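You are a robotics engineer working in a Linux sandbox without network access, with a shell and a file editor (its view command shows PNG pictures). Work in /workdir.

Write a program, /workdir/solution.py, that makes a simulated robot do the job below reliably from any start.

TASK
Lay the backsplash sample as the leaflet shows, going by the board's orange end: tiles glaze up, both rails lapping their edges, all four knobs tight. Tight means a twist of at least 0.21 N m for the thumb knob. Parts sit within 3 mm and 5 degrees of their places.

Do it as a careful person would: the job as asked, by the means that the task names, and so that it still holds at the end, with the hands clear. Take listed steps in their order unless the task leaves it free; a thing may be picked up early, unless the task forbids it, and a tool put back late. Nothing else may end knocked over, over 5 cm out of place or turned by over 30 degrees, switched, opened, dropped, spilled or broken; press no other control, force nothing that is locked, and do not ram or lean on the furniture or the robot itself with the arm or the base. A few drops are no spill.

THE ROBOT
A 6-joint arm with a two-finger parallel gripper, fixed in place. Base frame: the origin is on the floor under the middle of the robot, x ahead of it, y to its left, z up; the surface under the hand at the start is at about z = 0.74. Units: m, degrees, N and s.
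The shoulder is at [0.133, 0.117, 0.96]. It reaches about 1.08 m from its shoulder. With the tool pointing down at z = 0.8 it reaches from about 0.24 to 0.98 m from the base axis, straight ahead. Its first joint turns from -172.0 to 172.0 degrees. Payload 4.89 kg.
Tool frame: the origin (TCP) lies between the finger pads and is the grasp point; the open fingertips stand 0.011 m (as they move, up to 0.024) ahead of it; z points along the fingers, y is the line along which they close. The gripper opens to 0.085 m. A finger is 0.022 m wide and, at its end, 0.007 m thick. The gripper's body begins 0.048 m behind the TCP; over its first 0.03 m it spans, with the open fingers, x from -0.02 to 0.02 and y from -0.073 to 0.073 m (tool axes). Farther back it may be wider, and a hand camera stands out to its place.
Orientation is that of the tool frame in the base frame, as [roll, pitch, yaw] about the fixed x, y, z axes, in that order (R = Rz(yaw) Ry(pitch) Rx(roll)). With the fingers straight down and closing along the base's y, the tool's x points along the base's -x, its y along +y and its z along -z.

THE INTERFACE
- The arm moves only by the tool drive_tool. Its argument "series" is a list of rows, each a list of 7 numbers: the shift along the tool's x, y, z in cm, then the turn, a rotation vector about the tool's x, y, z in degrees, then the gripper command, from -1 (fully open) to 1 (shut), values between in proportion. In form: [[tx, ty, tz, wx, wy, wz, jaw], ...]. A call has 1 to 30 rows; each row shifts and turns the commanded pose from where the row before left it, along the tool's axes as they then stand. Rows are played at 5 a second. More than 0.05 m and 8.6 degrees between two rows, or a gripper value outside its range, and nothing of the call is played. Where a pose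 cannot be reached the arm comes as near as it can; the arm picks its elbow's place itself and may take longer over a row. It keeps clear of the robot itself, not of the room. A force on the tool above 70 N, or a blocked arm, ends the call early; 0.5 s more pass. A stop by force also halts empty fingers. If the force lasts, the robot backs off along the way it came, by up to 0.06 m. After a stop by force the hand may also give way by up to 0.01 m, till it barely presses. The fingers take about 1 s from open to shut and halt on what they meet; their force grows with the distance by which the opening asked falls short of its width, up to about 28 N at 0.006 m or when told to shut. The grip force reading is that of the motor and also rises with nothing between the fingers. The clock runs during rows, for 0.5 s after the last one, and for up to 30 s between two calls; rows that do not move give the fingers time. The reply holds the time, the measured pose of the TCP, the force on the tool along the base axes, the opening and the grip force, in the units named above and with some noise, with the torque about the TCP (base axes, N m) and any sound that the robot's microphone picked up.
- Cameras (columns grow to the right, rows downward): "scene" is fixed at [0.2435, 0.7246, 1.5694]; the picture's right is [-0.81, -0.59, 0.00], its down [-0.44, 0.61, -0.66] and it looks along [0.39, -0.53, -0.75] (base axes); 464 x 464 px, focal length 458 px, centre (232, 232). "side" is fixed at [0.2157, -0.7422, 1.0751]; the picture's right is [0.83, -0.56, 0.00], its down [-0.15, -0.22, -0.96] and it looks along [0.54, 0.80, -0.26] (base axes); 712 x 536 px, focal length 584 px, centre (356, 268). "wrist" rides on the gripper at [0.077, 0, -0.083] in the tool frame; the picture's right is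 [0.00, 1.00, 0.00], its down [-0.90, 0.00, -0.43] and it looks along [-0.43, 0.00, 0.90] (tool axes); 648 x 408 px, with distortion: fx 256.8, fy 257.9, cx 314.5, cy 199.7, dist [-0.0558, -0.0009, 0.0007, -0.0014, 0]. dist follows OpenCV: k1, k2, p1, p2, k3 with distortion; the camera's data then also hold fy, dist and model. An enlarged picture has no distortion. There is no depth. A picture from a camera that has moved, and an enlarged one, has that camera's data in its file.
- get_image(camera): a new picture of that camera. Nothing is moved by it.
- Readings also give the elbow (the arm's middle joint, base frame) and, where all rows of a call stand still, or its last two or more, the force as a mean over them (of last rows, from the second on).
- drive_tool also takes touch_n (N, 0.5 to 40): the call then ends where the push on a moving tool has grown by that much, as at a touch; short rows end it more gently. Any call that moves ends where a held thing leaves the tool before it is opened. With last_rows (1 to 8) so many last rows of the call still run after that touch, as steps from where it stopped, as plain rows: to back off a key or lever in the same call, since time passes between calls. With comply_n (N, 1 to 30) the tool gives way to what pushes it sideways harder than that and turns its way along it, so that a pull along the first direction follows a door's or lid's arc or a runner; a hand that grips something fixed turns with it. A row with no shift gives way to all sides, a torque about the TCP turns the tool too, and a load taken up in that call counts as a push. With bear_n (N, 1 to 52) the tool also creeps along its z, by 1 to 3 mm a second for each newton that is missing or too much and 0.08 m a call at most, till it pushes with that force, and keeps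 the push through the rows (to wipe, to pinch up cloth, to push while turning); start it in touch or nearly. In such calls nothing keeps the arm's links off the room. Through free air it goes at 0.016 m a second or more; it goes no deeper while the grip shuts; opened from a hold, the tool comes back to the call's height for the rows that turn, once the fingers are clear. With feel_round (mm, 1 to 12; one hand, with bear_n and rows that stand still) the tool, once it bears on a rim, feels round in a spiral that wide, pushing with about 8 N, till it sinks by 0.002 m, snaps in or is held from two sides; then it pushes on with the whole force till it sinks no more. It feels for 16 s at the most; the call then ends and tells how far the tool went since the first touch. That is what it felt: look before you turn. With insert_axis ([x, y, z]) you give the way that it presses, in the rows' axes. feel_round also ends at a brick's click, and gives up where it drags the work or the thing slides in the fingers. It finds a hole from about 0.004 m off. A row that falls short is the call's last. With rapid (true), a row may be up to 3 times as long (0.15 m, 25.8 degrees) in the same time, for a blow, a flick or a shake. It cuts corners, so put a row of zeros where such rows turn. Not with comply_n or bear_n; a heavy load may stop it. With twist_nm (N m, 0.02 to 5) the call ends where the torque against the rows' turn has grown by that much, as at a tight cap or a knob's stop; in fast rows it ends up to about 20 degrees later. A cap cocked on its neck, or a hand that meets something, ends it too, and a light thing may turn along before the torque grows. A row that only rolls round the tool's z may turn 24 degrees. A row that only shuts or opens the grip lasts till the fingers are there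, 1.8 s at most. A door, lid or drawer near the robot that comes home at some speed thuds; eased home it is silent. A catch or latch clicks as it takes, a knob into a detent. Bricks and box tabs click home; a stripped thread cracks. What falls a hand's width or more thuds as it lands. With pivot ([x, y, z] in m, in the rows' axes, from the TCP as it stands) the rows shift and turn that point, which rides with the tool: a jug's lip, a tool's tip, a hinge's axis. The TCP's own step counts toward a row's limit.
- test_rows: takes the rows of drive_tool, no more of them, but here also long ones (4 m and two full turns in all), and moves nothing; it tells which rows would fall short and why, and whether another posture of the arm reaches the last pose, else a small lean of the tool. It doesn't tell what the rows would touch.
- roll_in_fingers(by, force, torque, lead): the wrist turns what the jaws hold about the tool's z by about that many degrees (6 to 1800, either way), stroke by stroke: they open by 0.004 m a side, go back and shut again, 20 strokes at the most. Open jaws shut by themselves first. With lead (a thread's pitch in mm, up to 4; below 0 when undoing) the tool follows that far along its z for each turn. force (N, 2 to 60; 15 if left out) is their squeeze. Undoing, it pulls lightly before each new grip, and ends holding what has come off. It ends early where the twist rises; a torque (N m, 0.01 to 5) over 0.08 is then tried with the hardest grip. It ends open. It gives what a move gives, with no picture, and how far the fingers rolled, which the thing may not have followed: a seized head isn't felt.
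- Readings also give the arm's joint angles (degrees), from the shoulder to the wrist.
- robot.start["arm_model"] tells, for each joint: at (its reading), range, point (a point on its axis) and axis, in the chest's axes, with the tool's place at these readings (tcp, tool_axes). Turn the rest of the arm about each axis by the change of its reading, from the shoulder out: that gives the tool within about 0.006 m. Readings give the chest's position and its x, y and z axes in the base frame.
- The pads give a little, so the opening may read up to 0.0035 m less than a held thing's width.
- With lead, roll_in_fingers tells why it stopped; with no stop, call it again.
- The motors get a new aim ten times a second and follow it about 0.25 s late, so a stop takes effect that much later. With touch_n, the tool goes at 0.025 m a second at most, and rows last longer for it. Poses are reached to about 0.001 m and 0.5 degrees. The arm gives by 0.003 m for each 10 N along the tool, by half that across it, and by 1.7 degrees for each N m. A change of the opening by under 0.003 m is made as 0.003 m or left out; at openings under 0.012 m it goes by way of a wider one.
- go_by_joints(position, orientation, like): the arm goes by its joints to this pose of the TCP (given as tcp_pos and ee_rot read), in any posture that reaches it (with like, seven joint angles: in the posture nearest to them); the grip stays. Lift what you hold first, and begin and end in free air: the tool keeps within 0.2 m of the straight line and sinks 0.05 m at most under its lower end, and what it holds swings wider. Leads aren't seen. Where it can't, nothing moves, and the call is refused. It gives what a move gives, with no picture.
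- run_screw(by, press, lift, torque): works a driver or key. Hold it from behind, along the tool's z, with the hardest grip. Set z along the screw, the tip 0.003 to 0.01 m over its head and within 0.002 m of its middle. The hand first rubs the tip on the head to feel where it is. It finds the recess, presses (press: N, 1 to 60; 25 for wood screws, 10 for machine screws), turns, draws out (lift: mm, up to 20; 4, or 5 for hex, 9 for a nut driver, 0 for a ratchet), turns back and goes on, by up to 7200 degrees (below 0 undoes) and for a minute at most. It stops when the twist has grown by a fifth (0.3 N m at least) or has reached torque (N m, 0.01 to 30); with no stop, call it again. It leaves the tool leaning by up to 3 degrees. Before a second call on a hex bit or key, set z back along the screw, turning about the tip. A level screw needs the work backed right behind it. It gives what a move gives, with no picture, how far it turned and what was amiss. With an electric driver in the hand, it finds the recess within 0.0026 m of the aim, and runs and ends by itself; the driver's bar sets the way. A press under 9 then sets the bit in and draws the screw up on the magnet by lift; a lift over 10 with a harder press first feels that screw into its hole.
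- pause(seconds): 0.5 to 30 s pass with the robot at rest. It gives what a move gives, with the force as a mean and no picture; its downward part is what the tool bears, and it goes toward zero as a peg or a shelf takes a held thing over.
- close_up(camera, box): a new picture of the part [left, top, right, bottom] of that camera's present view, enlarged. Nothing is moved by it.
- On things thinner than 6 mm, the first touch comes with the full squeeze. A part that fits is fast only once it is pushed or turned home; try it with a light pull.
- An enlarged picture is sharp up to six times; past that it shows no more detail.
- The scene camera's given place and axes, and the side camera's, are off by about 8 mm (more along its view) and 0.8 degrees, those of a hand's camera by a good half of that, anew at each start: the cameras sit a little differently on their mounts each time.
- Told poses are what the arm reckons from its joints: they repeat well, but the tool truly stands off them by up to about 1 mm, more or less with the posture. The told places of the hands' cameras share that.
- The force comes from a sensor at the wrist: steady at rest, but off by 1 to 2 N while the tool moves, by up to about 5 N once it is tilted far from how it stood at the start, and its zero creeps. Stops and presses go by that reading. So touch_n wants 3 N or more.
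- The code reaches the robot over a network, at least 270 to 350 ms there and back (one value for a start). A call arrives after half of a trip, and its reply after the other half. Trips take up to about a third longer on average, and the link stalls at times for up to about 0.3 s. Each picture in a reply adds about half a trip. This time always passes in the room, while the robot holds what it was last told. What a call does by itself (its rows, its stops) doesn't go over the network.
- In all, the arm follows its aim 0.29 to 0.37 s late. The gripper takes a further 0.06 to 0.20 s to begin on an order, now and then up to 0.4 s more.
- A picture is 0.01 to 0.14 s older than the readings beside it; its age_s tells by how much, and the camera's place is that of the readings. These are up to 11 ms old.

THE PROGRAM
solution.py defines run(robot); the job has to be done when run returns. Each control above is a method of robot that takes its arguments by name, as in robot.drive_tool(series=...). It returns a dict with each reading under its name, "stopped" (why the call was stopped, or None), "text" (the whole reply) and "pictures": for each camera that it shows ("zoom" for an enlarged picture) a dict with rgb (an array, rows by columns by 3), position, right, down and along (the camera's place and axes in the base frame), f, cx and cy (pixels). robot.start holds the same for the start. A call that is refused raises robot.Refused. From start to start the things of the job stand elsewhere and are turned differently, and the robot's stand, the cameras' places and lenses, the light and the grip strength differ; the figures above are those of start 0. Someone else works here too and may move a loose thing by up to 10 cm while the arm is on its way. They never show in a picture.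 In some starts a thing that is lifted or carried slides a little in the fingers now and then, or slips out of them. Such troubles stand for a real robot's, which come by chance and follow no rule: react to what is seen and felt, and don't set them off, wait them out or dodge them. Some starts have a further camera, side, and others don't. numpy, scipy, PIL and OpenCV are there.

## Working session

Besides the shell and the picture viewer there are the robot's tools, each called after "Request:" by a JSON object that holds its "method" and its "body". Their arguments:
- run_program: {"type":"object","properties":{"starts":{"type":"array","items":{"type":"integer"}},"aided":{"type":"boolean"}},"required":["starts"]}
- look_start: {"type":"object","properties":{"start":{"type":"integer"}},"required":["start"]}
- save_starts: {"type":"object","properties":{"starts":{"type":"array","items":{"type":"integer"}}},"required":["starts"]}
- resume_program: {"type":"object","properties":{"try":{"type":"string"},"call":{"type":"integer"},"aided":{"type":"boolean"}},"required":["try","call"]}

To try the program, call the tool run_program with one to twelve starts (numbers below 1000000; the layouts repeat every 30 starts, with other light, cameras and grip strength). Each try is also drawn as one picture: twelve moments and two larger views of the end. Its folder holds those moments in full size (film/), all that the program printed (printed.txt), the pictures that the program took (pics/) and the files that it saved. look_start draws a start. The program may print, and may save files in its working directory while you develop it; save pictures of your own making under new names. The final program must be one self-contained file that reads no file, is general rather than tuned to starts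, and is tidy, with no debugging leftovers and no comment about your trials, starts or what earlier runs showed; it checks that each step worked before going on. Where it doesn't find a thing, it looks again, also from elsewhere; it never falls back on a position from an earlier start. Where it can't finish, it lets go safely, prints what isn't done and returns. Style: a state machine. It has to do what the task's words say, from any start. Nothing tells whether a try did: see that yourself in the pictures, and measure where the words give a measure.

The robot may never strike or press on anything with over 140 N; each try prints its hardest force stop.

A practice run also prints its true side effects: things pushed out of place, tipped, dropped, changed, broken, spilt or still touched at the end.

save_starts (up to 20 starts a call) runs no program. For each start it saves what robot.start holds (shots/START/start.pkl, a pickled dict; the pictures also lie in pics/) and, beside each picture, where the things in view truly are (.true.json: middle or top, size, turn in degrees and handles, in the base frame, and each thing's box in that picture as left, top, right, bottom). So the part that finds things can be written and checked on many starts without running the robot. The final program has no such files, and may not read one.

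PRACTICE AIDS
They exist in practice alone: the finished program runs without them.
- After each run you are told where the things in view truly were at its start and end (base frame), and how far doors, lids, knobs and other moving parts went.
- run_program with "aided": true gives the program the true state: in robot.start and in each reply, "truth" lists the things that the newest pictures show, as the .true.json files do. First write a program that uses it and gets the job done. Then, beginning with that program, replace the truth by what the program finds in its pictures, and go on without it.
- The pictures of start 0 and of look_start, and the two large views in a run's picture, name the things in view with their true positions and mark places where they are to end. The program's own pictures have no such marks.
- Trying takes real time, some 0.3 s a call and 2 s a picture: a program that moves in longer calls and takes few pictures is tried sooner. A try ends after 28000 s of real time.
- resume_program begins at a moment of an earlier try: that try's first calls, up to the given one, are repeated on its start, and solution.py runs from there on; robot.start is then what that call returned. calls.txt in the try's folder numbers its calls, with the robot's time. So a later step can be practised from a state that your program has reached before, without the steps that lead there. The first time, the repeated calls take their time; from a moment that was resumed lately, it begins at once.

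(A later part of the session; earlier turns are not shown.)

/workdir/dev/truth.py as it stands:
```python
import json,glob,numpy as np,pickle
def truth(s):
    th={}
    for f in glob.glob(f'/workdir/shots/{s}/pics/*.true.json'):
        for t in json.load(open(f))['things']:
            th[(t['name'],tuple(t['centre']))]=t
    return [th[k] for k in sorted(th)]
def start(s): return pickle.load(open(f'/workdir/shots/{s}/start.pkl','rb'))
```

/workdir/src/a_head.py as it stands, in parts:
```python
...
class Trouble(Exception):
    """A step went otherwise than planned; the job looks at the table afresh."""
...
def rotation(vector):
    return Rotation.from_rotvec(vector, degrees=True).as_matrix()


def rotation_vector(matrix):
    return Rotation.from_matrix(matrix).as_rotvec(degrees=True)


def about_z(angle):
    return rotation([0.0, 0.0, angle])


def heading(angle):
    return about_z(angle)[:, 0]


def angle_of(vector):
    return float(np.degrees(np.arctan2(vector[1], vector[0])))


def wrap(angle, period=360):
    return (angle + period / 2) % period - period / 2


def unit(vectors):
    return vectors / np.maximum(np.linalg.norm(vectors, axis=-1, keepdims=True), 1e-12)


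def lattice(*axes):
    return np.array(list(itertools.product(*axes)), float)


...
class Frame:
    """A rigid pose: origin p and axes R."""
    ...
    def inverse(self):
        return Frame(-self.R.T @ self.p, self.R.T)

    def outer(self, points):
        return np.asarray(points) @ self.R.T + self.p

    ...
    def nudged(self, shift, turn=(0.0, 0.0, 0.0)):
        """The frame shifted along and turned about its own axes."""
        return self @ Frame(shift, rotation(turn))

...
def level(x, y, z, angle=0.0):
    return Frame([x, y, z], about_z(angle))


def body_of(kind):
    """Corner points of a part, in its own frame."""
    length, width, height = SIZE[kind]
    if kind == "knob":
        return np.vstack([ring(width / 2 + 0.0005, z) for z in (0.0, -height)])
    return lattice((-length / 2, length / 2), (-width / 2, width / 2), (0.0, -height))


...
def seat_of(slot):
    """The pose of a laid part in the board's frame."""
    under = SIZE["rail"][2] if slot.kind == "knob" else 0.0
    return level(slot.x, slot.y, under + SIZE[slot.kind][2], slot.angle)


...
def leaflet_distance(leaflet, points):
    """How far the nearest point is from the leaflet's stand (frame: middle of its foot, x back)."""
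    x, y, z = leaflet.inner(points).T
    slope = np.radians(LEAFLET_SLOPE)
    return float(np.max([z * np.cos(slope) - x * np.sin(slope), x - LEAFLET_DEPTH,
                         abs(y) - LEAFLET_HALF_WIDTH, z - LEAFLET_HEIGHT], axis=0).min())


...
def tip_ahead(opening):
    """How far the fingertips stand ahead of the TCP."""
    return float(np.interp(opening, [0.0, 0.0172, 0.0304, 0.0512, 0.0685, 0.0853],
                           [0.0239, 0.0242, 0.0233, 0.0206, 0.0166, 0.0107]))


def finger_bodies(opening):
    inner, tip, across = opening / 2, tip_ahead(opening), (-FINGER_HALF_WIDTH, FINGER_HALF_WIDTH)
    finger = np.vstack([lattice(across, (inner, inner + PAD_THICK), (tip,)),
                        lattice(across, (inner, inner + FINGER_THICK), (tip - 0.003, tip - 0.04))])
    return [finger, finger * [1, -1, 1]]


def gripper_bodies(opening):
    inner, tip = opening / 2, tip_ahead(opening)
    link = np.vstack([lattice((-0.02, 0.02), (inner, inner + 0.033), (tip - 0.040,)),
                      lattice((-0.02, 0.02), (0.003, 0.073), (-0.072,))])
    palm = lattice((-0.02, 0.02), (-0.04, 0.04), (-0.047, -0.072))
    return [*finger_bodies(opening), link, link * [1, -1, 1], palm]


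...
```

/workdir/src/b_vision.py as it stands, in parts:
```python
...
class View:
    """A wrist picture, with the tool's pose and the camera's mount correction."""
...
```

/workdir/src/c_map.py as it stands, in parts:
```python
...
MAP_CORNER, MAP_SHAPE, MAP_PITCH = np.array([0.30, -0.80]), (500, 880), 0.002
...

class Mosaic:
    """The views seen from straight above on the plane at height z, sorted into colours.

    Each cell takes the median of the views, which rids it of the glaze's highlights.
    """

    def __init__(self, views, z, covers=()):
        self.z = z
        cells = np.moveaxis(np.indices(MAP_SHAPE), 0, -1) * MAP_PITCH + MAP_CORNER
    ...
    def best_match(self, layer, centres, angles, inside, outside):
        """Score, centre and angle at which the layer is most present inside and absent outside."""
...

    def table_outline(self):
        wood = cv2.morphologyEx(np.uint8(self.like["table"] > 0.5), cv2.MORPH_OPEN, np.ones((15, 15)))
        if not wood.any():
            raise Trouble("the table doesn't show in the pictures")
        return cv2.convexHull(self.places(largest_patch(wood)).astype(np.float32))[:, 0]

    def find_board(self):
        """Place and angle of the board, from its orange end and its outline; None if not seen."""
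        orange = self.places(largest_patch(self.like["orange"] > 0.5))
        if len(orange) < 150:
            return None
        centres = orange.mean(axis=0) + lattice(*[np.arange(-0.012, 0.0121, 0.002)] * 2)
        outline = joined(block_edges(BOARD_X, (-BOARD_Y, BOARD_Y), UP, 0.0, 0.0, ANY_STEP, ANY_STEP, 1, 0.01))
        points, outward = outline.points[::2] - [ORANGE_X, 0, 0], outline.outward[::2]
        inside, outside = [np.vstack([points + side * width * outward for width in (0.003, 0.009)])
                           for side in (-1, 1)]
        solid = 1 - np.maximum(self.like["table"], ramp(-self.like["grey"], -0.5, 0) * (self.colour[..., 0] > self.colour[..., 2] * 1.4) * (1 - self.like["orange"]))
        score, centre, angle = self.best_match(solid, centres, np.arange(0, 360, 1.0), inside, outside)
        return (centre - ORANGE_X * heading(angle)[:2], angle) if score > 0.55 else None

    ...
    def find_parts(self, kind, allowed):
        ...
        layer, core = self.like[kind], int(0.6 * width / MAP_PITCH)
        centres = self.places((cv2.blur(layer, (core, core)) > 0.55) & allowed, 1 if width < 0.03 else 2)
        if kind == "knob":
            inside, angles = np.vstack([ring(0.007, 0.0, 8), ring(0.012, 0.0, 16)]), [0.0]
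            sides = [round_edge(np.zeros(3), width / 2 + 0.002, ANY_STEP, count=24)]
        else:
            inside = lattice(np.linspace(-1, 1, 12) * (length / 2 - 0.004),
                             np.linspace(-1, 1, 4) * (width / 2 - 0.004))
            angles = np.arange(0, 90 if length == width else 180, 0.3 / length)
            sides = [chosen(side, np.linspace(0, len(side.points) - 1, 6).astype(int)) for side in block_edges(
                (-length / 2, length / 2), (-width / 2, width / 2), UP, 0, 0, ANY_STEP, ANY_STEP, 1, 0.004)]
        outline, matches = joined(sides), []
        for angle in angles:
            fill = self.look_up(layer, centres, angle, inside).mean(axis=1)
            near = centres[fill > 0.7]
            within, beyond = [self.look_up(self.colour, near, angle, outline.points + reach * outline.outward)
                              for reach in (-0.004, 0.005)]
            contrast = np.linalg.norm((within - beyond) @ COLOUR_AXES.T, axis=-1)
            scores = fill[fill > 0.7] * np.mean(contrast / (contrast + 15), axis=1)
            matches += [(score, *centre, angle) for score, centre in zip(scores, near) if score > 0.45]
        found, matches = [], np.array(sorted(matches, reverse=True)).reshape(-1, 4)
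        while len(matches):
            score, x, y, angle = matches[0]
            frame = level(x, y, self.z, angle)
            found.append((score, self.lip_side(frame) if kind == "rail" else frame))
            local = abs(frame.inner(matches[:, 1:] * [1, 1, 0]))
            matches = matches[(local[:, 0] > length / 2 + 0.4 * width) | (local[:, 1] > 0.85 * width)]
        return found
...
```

```bash
cd /workdir && python - <<'E'
import sys; sys.path.insert(0,'dev')
from truth import *
print({(tuple(start(s)['chest position']),tuple(np.round(start(s)['arm_model']['joints'][0]['point'],3))) for s in range(30)} if 'joints' in start(0)['arm_model'] else start(0)['arm_model'])
s=open('src/c_map.py').read()
a=s.index("    def table_outline"); b=s.index("    def find_board")
s=s[:a]+'''    def table_outline(self, board):
        """Convex outline of the bare wood that reaches up to the board."""
        wood = cv2.morphologyEx(np.uint8(self.like["table"] > 0.5), cv2.MORPH_OPEN, np.ones((15, 15)))
        labels = cv2.connectedComponents(wood)[1]
        around = cv2.dilate(cells_under(board.outer(BOARD_BODY)), np.ones((101, 101))) & wood
        if not around.any():
            raise Trouble("no table shows around the board")
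        return cv2.convexHull(np.float32(self.places(np.isin(labels, labels[around > 0]))))[:, 0]

'''+s[b:]
s=s.replace('''class Mosaic:''','''def cells_under(points):
    """Marks the map's cells under a convex point set."""
    corners = np.rint((points[:, :2] - MAP_CORNER) / MAP_PITCH)[:, ::-1].astype(np.int32)
    return cv2.fillConvexPoly(np.zeros(MAP_SHAPE, np.uint8), cv2.convexHull(np.ascontiguousarray(corners)), 1)


class Mosaic:''')
a=s.index("        solid = 1"); b=s.index("        score, centre, angle = self.best_match(solid")
s=s[:a]+'''        solid = np.maximum(self.like["grey"], self.like["orange"])\n'''+s[b:]
s=s.replace("if score > 0.45]","if score > 0.48]").replace("0.3 / length)","0.25 / length)")
open('src/c_map.py','w').write(s)
E
cat > src/d_arm.py <<'E'
# ---------------------------------------------------------------------------------------------
# The arm
# ---------------------------------------------------------------------------------------------

FINGERS_DOWN = np.diag([-1.0, 1.0, -1.0])
SHOULDER = np.array([0.06, 0.0, 0.96])
ARM_LENGTH, ARM_SIDE_STEP, WRIST_STEP, HAND_LENGTH = 0.811, 0.133, 0.0997, 0.242
WRIST_ROLL_LIMIT = 168
UPRIGHT_REACH = 0.910  # from the first joint's axis, with the fingers straight down
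TOUCH_N = 3.5


def radius_of(points):
    return np.linalg.norm(np.asarray(points)[..., :2] - SHOULDER[:2], axis=-1)


def bearing_of(point):
    return angle_of(point - SHOULDER)


class Pose(Frame):
    """A pose of the tool. At yaw 0 the camera faces +x; lean is a rotation vector about x and y."""

    def __init__(self, p, yaw, lean=(0.0, 0.0)):
        self.yaw, self.lean = float(yaw), np.array(lean, float)[:2]
        super().__init__(p, rotation([*self.lean, 0.0]) @ about_z(yaw) @ FINGERS_DOWN)

    def shifted(self, shift):
        return Pose(self.p + shift, self.yaw, self.lean)

    def toward(self, other, share):
        return Pose(self.p + share * (other.p - self.p), self.yaw + share * (other.yaw - self.yaw),
                    self.lean + share * (other.lean - self.lean))

    def steps_to(self, other, step):
        """Poses on the straight way to the other, with a gentle start and end."""
        turn = abs(other.yaw - self.yaw) + np.linalg.norm(other.lean - self.lean)
        count = max(1, int(np.ceil(np.linalg.norm(other.p - self.p) / step)), int(np.ceil(turn / 7.5)))
        shares = np.append(np.arange(count) + 0.5 if count > 2 else np.arange(1, count), count) / count
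        return [self.toward(other, share) for share in shares]

    def wrist(self):
        """The first joint's angle, and the places of the wrist's hinge and of the forearm's end."""
        centre = self.p - HAND_LENGTH * self.R[:, 2]
        first = bearing_of(centre) - np.degrees(np.arcsin(min(1.0, ARM_SIDE_STEP / radius_of(centre))))
        side = heading(first + 90)
        hinge = centre - WRIST_STEP * unit(np.cross(self.R[:, 2], side))
        return first, hinge, hinge - ARM_SIDE_STEP * side

    def within_reach(self):
        first, _, forearm = self.wrist()
        return (np.linalg.norm(forearm - SHOULDER) <= ARM_LENGTH and radius_of(self.p) > 0.3
                and abs(self.yaw - first) <= WRIST_ROLL_LIMIT)


def leaning(lean, bearing):
    """The lean that swings the fingers out toward a bearing."""
    return -lean * heading(bearing + 90)


class Arm:
    """Drives the tool to poses. Rows are relative, so it keeps an estimate of the robot's aim."""

    def __init__(self, robot):
        self.robot, self.reading = robot, robot.start
        self.opening = WIDE_OPEN
        self.mount = Frame(np.zeros(3), np.eye(3))
        self.take_stock()

    @property
    def tool(self):
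        return Frame(self.reading["tcp_pos"],
                     Rotation.from_euler("xyz", self.reading["ee_rot"], degrees=True).as_matrix())

    @property
    def width(self):
        return self.reading["width"]

    def take_stock(self):
        """Takes the measured pose for the aim, after the robot has gone its own way."""
        self.aim, joints = self.tool, self.reading["joint angles"]
        axis = np.cross(-UP, self.aim.R[:, 2])
        lean = unit(axis) * np.degrees(np.arcsin(min(1.0, np.linalg.norm(axis))))
        yaw = angle_of((rotation(-lean) @ self.aim.R @ FINGERS_DOWN)[:, 0])
        wound = joints[0] - joints[-1]
        self.pose = Pose(self.aim.p, wound + wrap(yaw - wound), lean)

    def follow(self, poses, touch=None, pressing=False):
        """Goes through the poses, one a row. Tells whether it ended at a touch."""
        jaw = float(np.clip(1 - 2 * self.opening / WIDE_OPEN, -1, 1))
        options = {"touch_n": touch} if touch else {}
        poses = poses + poses[-1:]
        for first in range(0, len(poses), 30):
            rows = []
            for pose in poses[first:first + 30]:
                step = self.aim.inverse() @ pose
                rows.append([*(100 * step.p).tolist(), *rotation_vector(step.R).tolist(), jaw])
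                self.aim = self.pose = pose
            try:
                self.reading = self.robot.drive_tool(series=rows, **options)
            except self.robot.Refused as refusal:
                self.take_stock()
                raise Trouble(f"a move was refused: {refusal}")
            stopped = self.reading["stopped"]
            if stopped:
                self.take_stock()
                if touch and "as was asked" in stopped:
                    self.pose = Pose(self.pose.p, pose.yaw, pose.lean)
                    return True
                raise Trouble(stopped)
        if not pressing:
            error = self.aim.inverse() @ self.tool
            self.aim = self.aim.nudged(0.6 * error.p, 0.6 * rotation_vector(error.R))
        return False

    def move(self, pose, step=0.035, touch=None, pressing=False):
        return self.follow(self.pose.steps_to(pose, step), touch, pressing)

    def settle(self, pose, points, tolerance):
        """Hops up and back till these points of the tool are in place; small steps would stick."""
        for _ in range(12):
            error = self.tool.outer(points) - pose.outer(points)
            if np.linalg.norm(error[:, :2], axis=1).max() < tolerance and abs(error[:, 2].mean()) < 2 * tolerance:
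                return
            self.follow([pose.shifted(0.0025 * UP), pose])
            tolerance *= 1.07

    def feel_down(self, pose, beyond=0.003):
        """Goes down to meet something at the pose. Gives the touch's height over it, or None."""
        near = pose.shifted(0.005 * UP)
        touched = self.pose.p[2] > near.p[2] + 0.001 and self.move(near, 0.004, TOUCH_N + 1)
        if touched or self.move(pose.shifted(-beyond * UP), 0.001, TOUCH_N):
            return self.tool.p[2] - pose.p[2]
        return None

    def grip(self, opening):
        if opening != self.opening:
            self.opening = opening
            self.follow([self.pose], pressing=True)

    def roll(self, **options):
        try:
            self.reading = self.robot.roll_in_fingers(**options)
        except self.robot.Refused as refusal:
            raise Trouble(f"rolling was refused: {refusal}")
        self.opening = self.width
        self.take_stock()
        return self.reading

    def look(self, box):
        """A picture of this part of the wrist camera's view; a washed-out one is taken again."""
        for _ in range(3):
            picture = self.robot.close_up(camera="wrist", box=list(box))["pictures"]["zoom"]
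            if 35 < np.median(picture["rgb"]) < 235:
                break
        return View(picture, self.tool, self.width, self.mount)


E
cat > src/e_table.py <<'E'
# ---------------------------------------------------------------------------------------------
# What lies where, and how a part can be got at
# ---------------------------------------------------------------------------------------------

Grasp = namedtuple("Grasp", "turn lead depth")
Plan = namedtuple("Plan", "cost part grasp shift blockers")

GRIP_DEPTH = {"knob": 0.009, "rail": 0.006, **dict.fromkeys(TILES, 0.006)}
FINGER_PLAY = 0.006
LEAFLET_MARGIN = 0.012
BLOCKER_COST = 0.3
NO_SHIFT = np.zeros((1, 3))
DRAGS = np.array([length * heading(angle) for length in np.arange(0.008, 0.22, 0.008)
                  for angle in range(0, 360, 10)])


def hand_points(opening):
    return np.vstack([*gripper_bodies(opening), CAMERA_AND_WRIST])


def open_for(kind):
    return SIZE[kind][1] + FINGER_PLAY + (0.002 if kind == "knob" else 0.0)


def grasp_pose(part, grasp):
    """The tool's pose for a grasp: turned from the part's length, led toward the camera."""
    normal = part.frame.R[:, 2]
    lean = unit(np.cross(UP, normal)) * part.frame.slant
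    along = about_z(grasp.turn)[:, 0]
    yaw = angle_of(rotation(-lean) @ part.frame.R @ along)
    bearing = bearing_of(part.frame.p)
    p = part.frame.outer(-grasp.lead * along + (tip_ahead(SIZE[part.kind][1]) - grasp.depth) * UP)
    return Pose(p, bearing + wrap(yaw - bearing), lean)


def leads_for(slot):
    """How far off its middle a part may be gripped."""
    if slot.kind == "rail":
        return (0.03,)  # brings the nearer hole into the camera's view
    if slot.kind in ("knob", "blue"):
        return (0.0,)
    by_stud = any(abs(slot.x - x) < 0.02 and abs(slot.y - y) < 0.05 for x, y in STUDS)
    return (0.012, -0.012) if by_stud else (0.0, 0.012, -0.012)


class Table:
    """The board, the leaflet, the loose parts and the laid ones."""

    def __init__(self):
        self.z = TABLE_Z
        self.outline = self.board = self.leaflet = None
        self.loose, self.laid = [], []

    @property
    def open_slots(self):
        return [slot for slot in SLOTS if slot not in self.laid]

    def seat(self, slot):
        return self.board @ seat_of(slot)

    def laid_bodies(self, but=None):
        return [self.seat(slot).outer(body_of(slot.kind)) for slot in self.laid if slot != but]

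    def stud_bodies(self):
        return [self.board.outer(stud) for stud in STUD_BODIES]

    def board_body(self):
        return self.board.outer(BOARD_BODY + RIB_HEIGHT * UP * (BOARD_BODY[:, 2:] == 0))

    def obstacles(self, but=None, movable=True):
        """Bodies with the loose parts that they belong to (None for what stays put)."""
        fixed = [self.board_body(), self.leaflet.outer(LEAFLET_BODY), *self.stud_bodies(), *self.laid_bodies()]
        return ([(body, None) for body in fixed]
                + [(part.body, part) for part in self.loose if part is not but and movable])

    def travel_floor(self):
        """The height above which hand and load pass over everything but the leaflet."""
        if self.board is None:
            return self.z + 0.06
        bodies = self.stud_bodies() + self.laid_bodies() + [part.body for part in self.loose]
        return max(body[:, 2].max() for body in bodies) + 0.007

    def clear_of_leaflet(self, pose, points):
        if self.leaflet is None:
            return True
        return (leaflet_distance(self.leaflet, pose.outer(points)) > LEAFLET_MARGIN
                and leaflet_distance(self.leaflet, np.array(pose.wrist()[1:])) > 0.065 + LEAFLET_MARGIN)

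    def allows(self, pose, points, floor=0.0):
        """Whether the arm reaches the pose, these points of the tool being clear and above a floor."""
        return (pose.within_reach() and self.clear_of_leaflet(pose, points)
                and pose.outer(points)[:, 2].min() >= floor)

    def bears(self, body, shifts, margin):
        """For each shift, whether the body's middle lies on the table, that far from its edge."""
        return np.array([cv2.pointPolygonTest(self.outline, tuple(place), True) > margin
                         for place in (body.mean(axis=0) + shifts)[:, :2].tolist()])

    def grasps(self, part, leads):
        turns = range(0, 360, {"knob": 15, "blue": 90}.get(part.kind, 180))
        depth = GRIP_DEPTH[part.kind]
        raised = part.body[:, 2].max() > self.z + SIZE[part.kind][2] + 0.003
        depths = (depth, 0.0045, 0.0033) if raised else (depth,)
        return [Grasp(*choice) for choice in itertools.product(turns, leads, depths)]

    def plan(self, part, leads, shifts, keep=()):
        """The cheapest way to a grasp: a drag by one of the shifts, after clearing other parts away."""
        body, length = part.body, np.linalg.norm(shifts, axis=1)
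        moving, bottom = length > 0, body[:, 2].min()
        others = [(other, owner) for other, owner in self.obstacles(part)
                  if gap(body, other)[0] < length.max() + 0.04]
        price = np.array([np.inf if owner is None or owner in keep else BLOCKER_COST for _, owner in others])
        crossed = np.zeros((len(others), len(shifts)), bool)
        for row, (other, _) in zip(crossed, others):
            if moving.any() and other[:, 2].max() > bottom + 0.002:
                row |= gap(body, other, shifts, swept=True) < min(0.005, gap(body, other)[0] - 0.0005)
        base = np.where(~moving | self.bears(body, shifts, 0.04), length + 0.05 * moving, np.inf)
        best, points = Plan(np.inf, part, None, None, []), hand_points(open_for(part.kind))
        for grasp in self.grasps(part, leads):
            pose = grasp_pose(part, grasp)
            askew = abs(pose.yaw - bearing_of(pose.p))
            if askew > 135:
                continue
            fingers = [pose.outer(finger[finger[:, 2] > 0]) for finger in finger_bodies(open_for(part.kind))]
            blocked = crossed.copy()
            for finger, (row, (other, _)) in itertools.product(fingers, zip(blocked, others)):
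                if other[:, 2].max() > finger[:, 2].min() - 0.0005:
                    row |= gap(finger, other, shifts) < np.where(moving, 0.007, 0.0012)
            costs = (base + np.where(blocked, price[:, None], 0).sum(axis=0) + 0.00005 * askew
                     + 0.5 * abs(grasp.lead) + 10 * (GRIP_DEPTH[part.kind] - grasp.depth))
            costs[radius_of(pose.p + shifts) > UPRIGHT_REACH - 0.012 * moving] = np.inf
            for index in np.argsort(costs):
                if costs[index] >= best.cost:
                    break
                if self.clear_of_leaflet(pose.shifted(shifts[index]), points):
                    blockers = [owner for hit, (_, owner) in zip(blocked[:, index], others) if hit]
                    best = Plan(costs[index], part, grasp, shifts[index] if moving[index] else None, blockers)
        return best

    def best_plan(self, parts, leads, keep=()):
        """The plan for the part that is easiest to get; drags are weighed only where needed."""
        for shifts in (NO_SHIFT, np.vstack([NO_SHIFT, DRAGS])):
            best = min((self.plan(part, leads, shifts, keep) for part in parts), key=lambda plan: plan.cost)
            if best.cost < BLOCKER_COST:
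                break
        if best.cost == np.inf:
            raise Trouble(f"no way shows to get at the {best.part.kind} part")
        return best

    def free_spots(self, kind, near, reserved=()):
        """Poses on the bare table with room for a part and the fingers, nearest first."""
        places = lattice(np.arange(0.3, 1.0, 0.015), np.arange(-0.8, 0.96, 0.015), (0.0,))
        places = places[(radius_of(places) < UPRIGHT_REACH - 0.03) & (radius_of(places) > 0.4)]
        spots = []
        for angle in (0, 90) if kind != "rail" else (0,):
            body = level(0.0, 0.0, 0.0, angle).outer(body_of(kind))
            free = places
            for corner in body[:len(body):max(1, len(body) // 8)]:
                free = free[self.bears(corner[None], free, 0.015)]
            for other in [other for other, _ in self.obstacles()] + list(reserved):
                free = free[gap(body, other, free) > 0.026]
            spots += [level(x, y, self.z + SIZE[kind][2], angle) for x, y, _ in free]
        return sorted(spots, key=lambda spot: np.linalg.norm(spot.p[:2] - near[:2]))


E
```

```text
{'at': [-31.75, 4.67, 0.0, 97.04, 101.65, 89.99, -31.81], 'range': [[-170.0, 170.0], [-95.0, 112.0], [0.0, 0.0], [2.0, 164.0], [-66.0, 273.0], [-170.0, 170.0], [-175.0, 175.0]], 'point': [[0.06, 0.0, 0.0], [0.1326, 0.1173, 0.0], [0.1326, 0.1173, 0.0], [0.0931, -0.0122, 0.4236], [0.4195, -0.2142, 0.344], [0.4863, -0.1062, 0.344], [0.5713, -0.1588, 0.2439]], 'axis': [[0.0, 0.0, 1.0], [0.5262, 0.8504, 0.0], [0.0, 0.0, 0.0], [0.5262, 0.8504, 0.0], [-0.5262, -0.8504, 0.0], [-0.8504, 0.5262, 0.001], [-0.0007, 0.0007, -1.0]], 'slides': [False, False, False, False, False, False, False], 'tcp': [0.5712, -0.1587, 0.1019], 'tool_axes': [[-1.0, -0.001, 0.0007], [-0.001, 1.0, 0.0007],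 [-0.0007, 0.0007, -1.0]]}
```

```bash
cd /workdir && ls -la . src dev && cat src/a_head.py
```

```text
.:
total 36
drwxr-xr-x  8 agent agent 4096 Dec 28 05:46 .
drwxr-xr-x 22 root  root  4096 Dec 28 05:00 ..
drwxr-xr-x  2 agent agent 4096 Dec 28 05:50 dev
drwxr-xr-x  2 agent agent 4096 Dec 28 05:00 pics
drwxr-xr-x 18 agent agent 4096 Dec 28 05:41 runs
drwxr-xr-x 32 agent agent 4096 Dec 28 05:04 shots
-rw-r--r--  1 agent agent 3712 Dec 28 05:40 solution.py
drwxr-xr-x  2 agent agent 4096 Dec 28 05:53 src
drwxr-xr-x  3 agent agent 4096 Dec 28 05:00 start0

dev:
total 64
drwxr-xr-x 2 agent agent 4096 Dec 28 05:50 .
drwxr-xr-x 8 agent agent 4096 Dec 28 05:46 ..
-rw-r--r-- 1 agent agent 1685 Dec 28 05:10 geo.py
-rw-r--r-- 1 agent agent  242 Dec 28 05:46 load.py
-rw-r--r-- 1 agent agent 2338 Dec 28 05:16 mini.py
-rw-r--r-- 1 agent agent  498 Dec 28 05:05 mont.py
-rw-r--r-- 1 agent agent 3712 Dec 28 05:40 p1_arm.py
-rw-r--r-- 1 agent agent 1161 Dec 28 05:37 plot.py
-rw-r--r-- 1 agent agent 1836 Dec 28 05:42 t1.py
-rw-r--r-- 1 agent agent 1547 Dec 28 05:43 t2.py
-rw-r--r-- 1 agent agent  719 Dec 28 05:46 t3.py
-rw-r--r-- 1 agent agent 1807 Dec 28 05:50 t4.py
-rw-r--r-- 1 agent agent 2548 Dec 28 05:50 t5.py
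-rw-r--r-- 1 agent agent 1422 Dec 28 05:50 t6.py
-rw-r--r-- 1 agent agent 1220 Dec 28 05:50 t7.py
-rw-r--r-- 1 agent agent  336 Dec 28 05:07 truth.py

src:
total 64
drwxr-xr-x 2 agent agent  4096 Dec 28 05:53 .
drwxr-xr-x 8 agent agent  4096 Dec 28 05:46 ..
-rw-r--r-- 1 agent agent  8523 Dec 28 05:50 a_head.py
-rw-r--r-- 1 agent agent 11078 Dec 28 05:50 b_vision.py
-rw-r--r-- 1 agent agent  9422 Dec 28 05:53 c_map.py
-rw-r--r-- 1 agent agent  6821 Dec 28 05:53 d_arm.py
-rw-r--r-- 1 agent agent  8253 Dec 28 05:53 e_table.py
"""Lays the backsplash sample: tiles into their pockets, rails over the studs, knobs tight.

The work is a state machine (class Job). Everything is found with the wrist camera: a survey from
above maps the table, and edge fits in close pictures give the poses that are gripped and laid.
Lengths are in metres and angles in degrees, in the base frame unless a name says otherwise.
"""
import itertools
from collections import Counter, namedtuple

import cv2
import numpy as np
from scipy.ndimage import gaussian_filter1d
from scipy.spatial.transform import Rotation

# ---------------------------------------------------------------------------------------------
# The kit. The board's frame lies on its floor, in the middle of the ribs; x points away from the
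# orange end. A part's frame lies in the middle of its top; x runs along it, a rail's lip is at +y.
# ---------------------------------------------------------------------------------------------

TABLE_Z = 0.740
BOARD_X, BOARD_Y, BOARD_THICK, BOARD_ROUND = (-0.2028, 0.1828), 0.112, 0.020, 0.001
ORANGE_X = -0.190
RIB_WIDTH, RIB_HEIGHT = 0.003, 0.004
RIBS = [((-0.1755, y), (0.1755, y)) for y in (-0.0825, 0.0825)] + [
    ((side * x0, y0), (side * x1, y1)) for side in (-1, 1) for x0, y0, x1, y1 in (
        (0.0105, -0.0825, 0.0105, 0.0825), (0.1755, -0.0825, 0.1755, 0.0825),
        (0.0655, -0.0275, 0.0655, 0.0825), (0.1205, -0.0825, 0.1205, 0.0275),
        (0.0655, 0.0275, 0.1755, 0.0275), (0.0105, -0.0275, 0.1205, -0.0275))]
STUDS = [(x, y) for y in (-0.0975, 0.0975) for x in (-0.130, 0.130)]
STUD_RADIUS, STUD_HEIGHT = 0.004, 0.028

SIZE = {"liner": (0.160, 0.016, 0.013), "blue": (0.050, 0.050, 0.013),
        "green": (0.105, 0.050, 0.013), "white": (0.105, 0.050, 0.013),
        "rail": (0.340, 0.034, 0.017), "knob": (0.0295, 0.0295, 0.017)}
TILES = ("liner", "blue", "green", "white")
GLAZE_DEPTH, GLAZE_ROUND = 0.008, 0.0025
RAIL_HOLES, RAIL_HOLE_RADIUS = ((-0.130, -0.0055), (0.130, -0.0055)), 0.005
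KNOB_BORE_RADIUS, KNOB_GRIP_HEIGHT = 0.0042, 0.012

# The leaflet's steps, in its order: what goes where on the board, and how it is turned.
Slot = namedtuple("Slot", "kind x y angle")
SLOTS = [Slot("liner", 0.0, 0.0, 90), Slot("blue", -0.093, 0.0, 0), Slot("blue", 0.093, 0.0, 0),
         Slot("green", -0.1205, 0.055, 0), Slot("green", -0.0655, -0.055, 0),
         Slot("green", 0.038, 0.0275, 90), Slot("green", 0.148, -0.0275, 90),
         Slot("white", -0.038, 0.0275, 90), Slot("white", -0.148, -0.0275, 90),
         Slot("white", 0.1205, 0.055, 0), Slot("white", 0.0655, -0.055, 0),
         Slot("rail", 0.0, 0.092, 180), Slot("rail", 0.0, -0.092, 0),
         *[Slot("knob", x, y, 0) for x, y in STUDS]]

LEAFLET_HALF_WIDTH, LEAFLET_DEPTH, LEAFLET_HEIGHT, LEAFLET_SLOPE = 0.21, 0.18, 0.27, 62


class Trouble(Exception):
    """A step went otherwise than planned; the job looks at the table afresh."""


# ---------------------------------------------------------------------------------------------
# Geometry
# ---------------------------------------------------------------------------------------------

UP = np.array([0.0, 0.0, 1.0])
FAN = np.stack([np.cos(np.radians(np.arange(0, 360, 0.5))),
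                np.sin(np.radians(np.arange(0, 360, 0.5)))], axis=1)


def rotation(vector):
    return Rotation.from_rotvec(vector, degrees=True).as_matrix()


def rotation_vector(matrix):
    return Rotation.from_matrix(matrix).as_rotvec(degrees=True)


def about_z(angle):
    return rotation([0.0, 0.0, angle])


def heading(angle):
    return about_z(angle)[:, 0]


def angle_of(vector):
    return float(np.degrees(np.arctan2(vector[1], vector[0])))


def wrap(angle, period=360):
    return (angle + period / 2) % period - period / 2


def unit(vectors):
    return vectors / np.maximum(np.linalg.norm(vectors, axis=-1, keepdims=True), 1e-12)


def lattice(*axes):
    return np.array(list(itertools.product(*axes)), float)


def ring(radius, z, count=24):
    return np.column_stack([radius * FAN[::len(FAN) // count], np.full(count, z)])


def gap(moving, fixed, shifts=((0.0, 0.0),), swept=False):
    """Distance in plan between two convex point sets, for each shift (or sweep) of the first."""
    room = (FAN @ fixed[:, :2].T).min(axis=1) - (FAN @ moving[:, :2].T).max(axis=1)
    advance = np.asarray(shifts)[:, :2] @ FAN.T
    return (room - (np.maximum(advance, 0) if swept else advance)).max(axis=1)


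class Frame:
    """A rigid pose: origin p and axes R."""

    def __init__(self, p, R):
        self.p, self.R = np.array(p, float), np.array(R, float)

    def __matmul__(self, other):
        return Frame(self.outer(other.p), self.R @ other.R)

    def inverse(self):
        return Frame(-self.R.T @ self.p, self.R.T)

    def outer(self, points):
        return np.asarray(points) @ self.R.T + self.p

    def inner(self, points):
        return (np.asarray(points) - self.p) @ self.R

    def nudged(self, shift, turn=(0.0, 0.0, 0.0)):
        """The frame shifted along and turned about its own axes."""
        return self @ Frame(shift, rotation(turn))

    @property
    def angle(self):
        return angle_of(self.R[:, 0])

    @property
    def slant(self):
        return float(np.degrees(np.arccos(min(1.0, abs(self.R[2, 2])))))


def level(x, y, z, angle=0.0):
    return Frame([x, y, z], about_z(angle))


def body_of(kind):
    """Corner points of a part, in its own frame."""
    length, width, height = SIZE[kind]
    if kind == "knob":
        return np.vstack([ring(width / 2 + 0.0005, z) for z in (0.0, -height)])
    return lattice((-length / 2, length / 2), (-width / 2, width / 2), (0.0, -height))


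class Part:
    def __init__(self, kind, frame):
        self.kind, self.frame = kind, frame

    @property
    def body(self):
        return self.frame.outer(body_of(self.kind))


def seat_of(slot):
    """The pose of a laid part in the board's frame."""
    under = SIZE["rail"][2] if slot.kind == "knob" else 0.0
    return level(slot.x, slot.y, under + SIZE[slot.kind][2], slot.angle)


BOARD_BODY = lattice(BOARD_X, (-BOARD_Y, BOARD_Y), (0.0, -BOARD_THICK))
STUD_BODIES = [np.vstack([ring(STUD_RADIUS, z, 8) for z in (0.0, STUD_HEIGHT)]) + [x, y, 0.0]
               for x, y in STUDS]
LEAFLET_BODY = np.vstack([
    lattice((0.0, LEAFLET_DEPTH), (-LEAFLET_HALF_WIDTH, LEAFLET_HALF_WIDTH), (0.0,)),
    lattice((LEAFLET_HEIGHT / np.tan(np.radians(LEAFLET_SLOPE)), LEAFLET_DEPTH),
            (-LEAFLET_HALF_WIDTH, LEAFLET_HALF_WIDTH), (LEAFLET_HEIGHT,))])


def leaflet_distance(leaflet, points):
    """How far the nearest point is from the leaflet's stand (frame: middle of its foot, x back)."""
    x, y, z = leaflet.inner(points).T
    slope = np.radians(LEAFLET_SLOPE)
    return float(np.max([z * np.cos(slope) - x * np.sin(slope), x - LEAFLET_DEPTH,
                         abs(y) - LEAFLET_HALF_WIDTH, z - LEAFLET_HEIGHT], axis=0).min())


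# ---------------------------------------------------------------------------------------------
# The hand's shape, in the tool's frame
# ---------------------------------------------------------------------------------------------

WIDE_OPEN = 0.085
FINGER_HALF_WIDTH, PAD_THICK, FINGER_THICK = 0.011, 0.007, 0.014


def tip_ahead(opening):
    """How far the fingertips stand ahead of the TCP."""
    return float(np.interp(opening, [0.0, 0.0172, 0.0304, 0.0512, 0.0685, 0.0853],
                           [0.0239, 0.0242, 0.0233, 0.0206, 0.0166, 0.0107]))


def finger_bodies(opening):
    inner, tip, across = opening / 2, tip_ahead(opening), (-FINGER_HALF_WIDTH, FINGER_HALF_WIDTH)
    finger = np.vstack([lattice(across, (inner, inner + PAD_THICK), (tip,)),
                        lattice(across, (inner, inner + FINGER_THICK), (tip - 0.003, tip - 0.04))])
    return [finger, finger * [1, -1, 1]]


def gripper_bodies(opening):
    inner, tip = opening / 2, tip_ahead(opening)
    link = np.vstack([lattice((-0.02, 0.02), (inner, inner + 0.033), (tip - 0.040,)),
                      lattice((-0.02, 0.02), (0.003, 0.073), (-0.072,))])
    palm = lattice((-0.02, 0.02), (-0.04, 0.04), (-0.047, -0.072))
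    return [*finger_bodies(opening), link, link * [1, -1, 1], palm]


CAMERA_AND_WRIST = np.vstack([lattice((0.055, 0.11), (-0.025, 0.025), (-0.06, -0.125)),
                              lattice((-0.065,), (-0.025, 0.025), (-0.095, -0.15)),
                              *[ring(0.048, z, 12) for z in (-0.08, -0.13, -0.18)],
                              *[ring(0.065, z, 12) for z in (-0.21, -0.26, -0.31)]])
```

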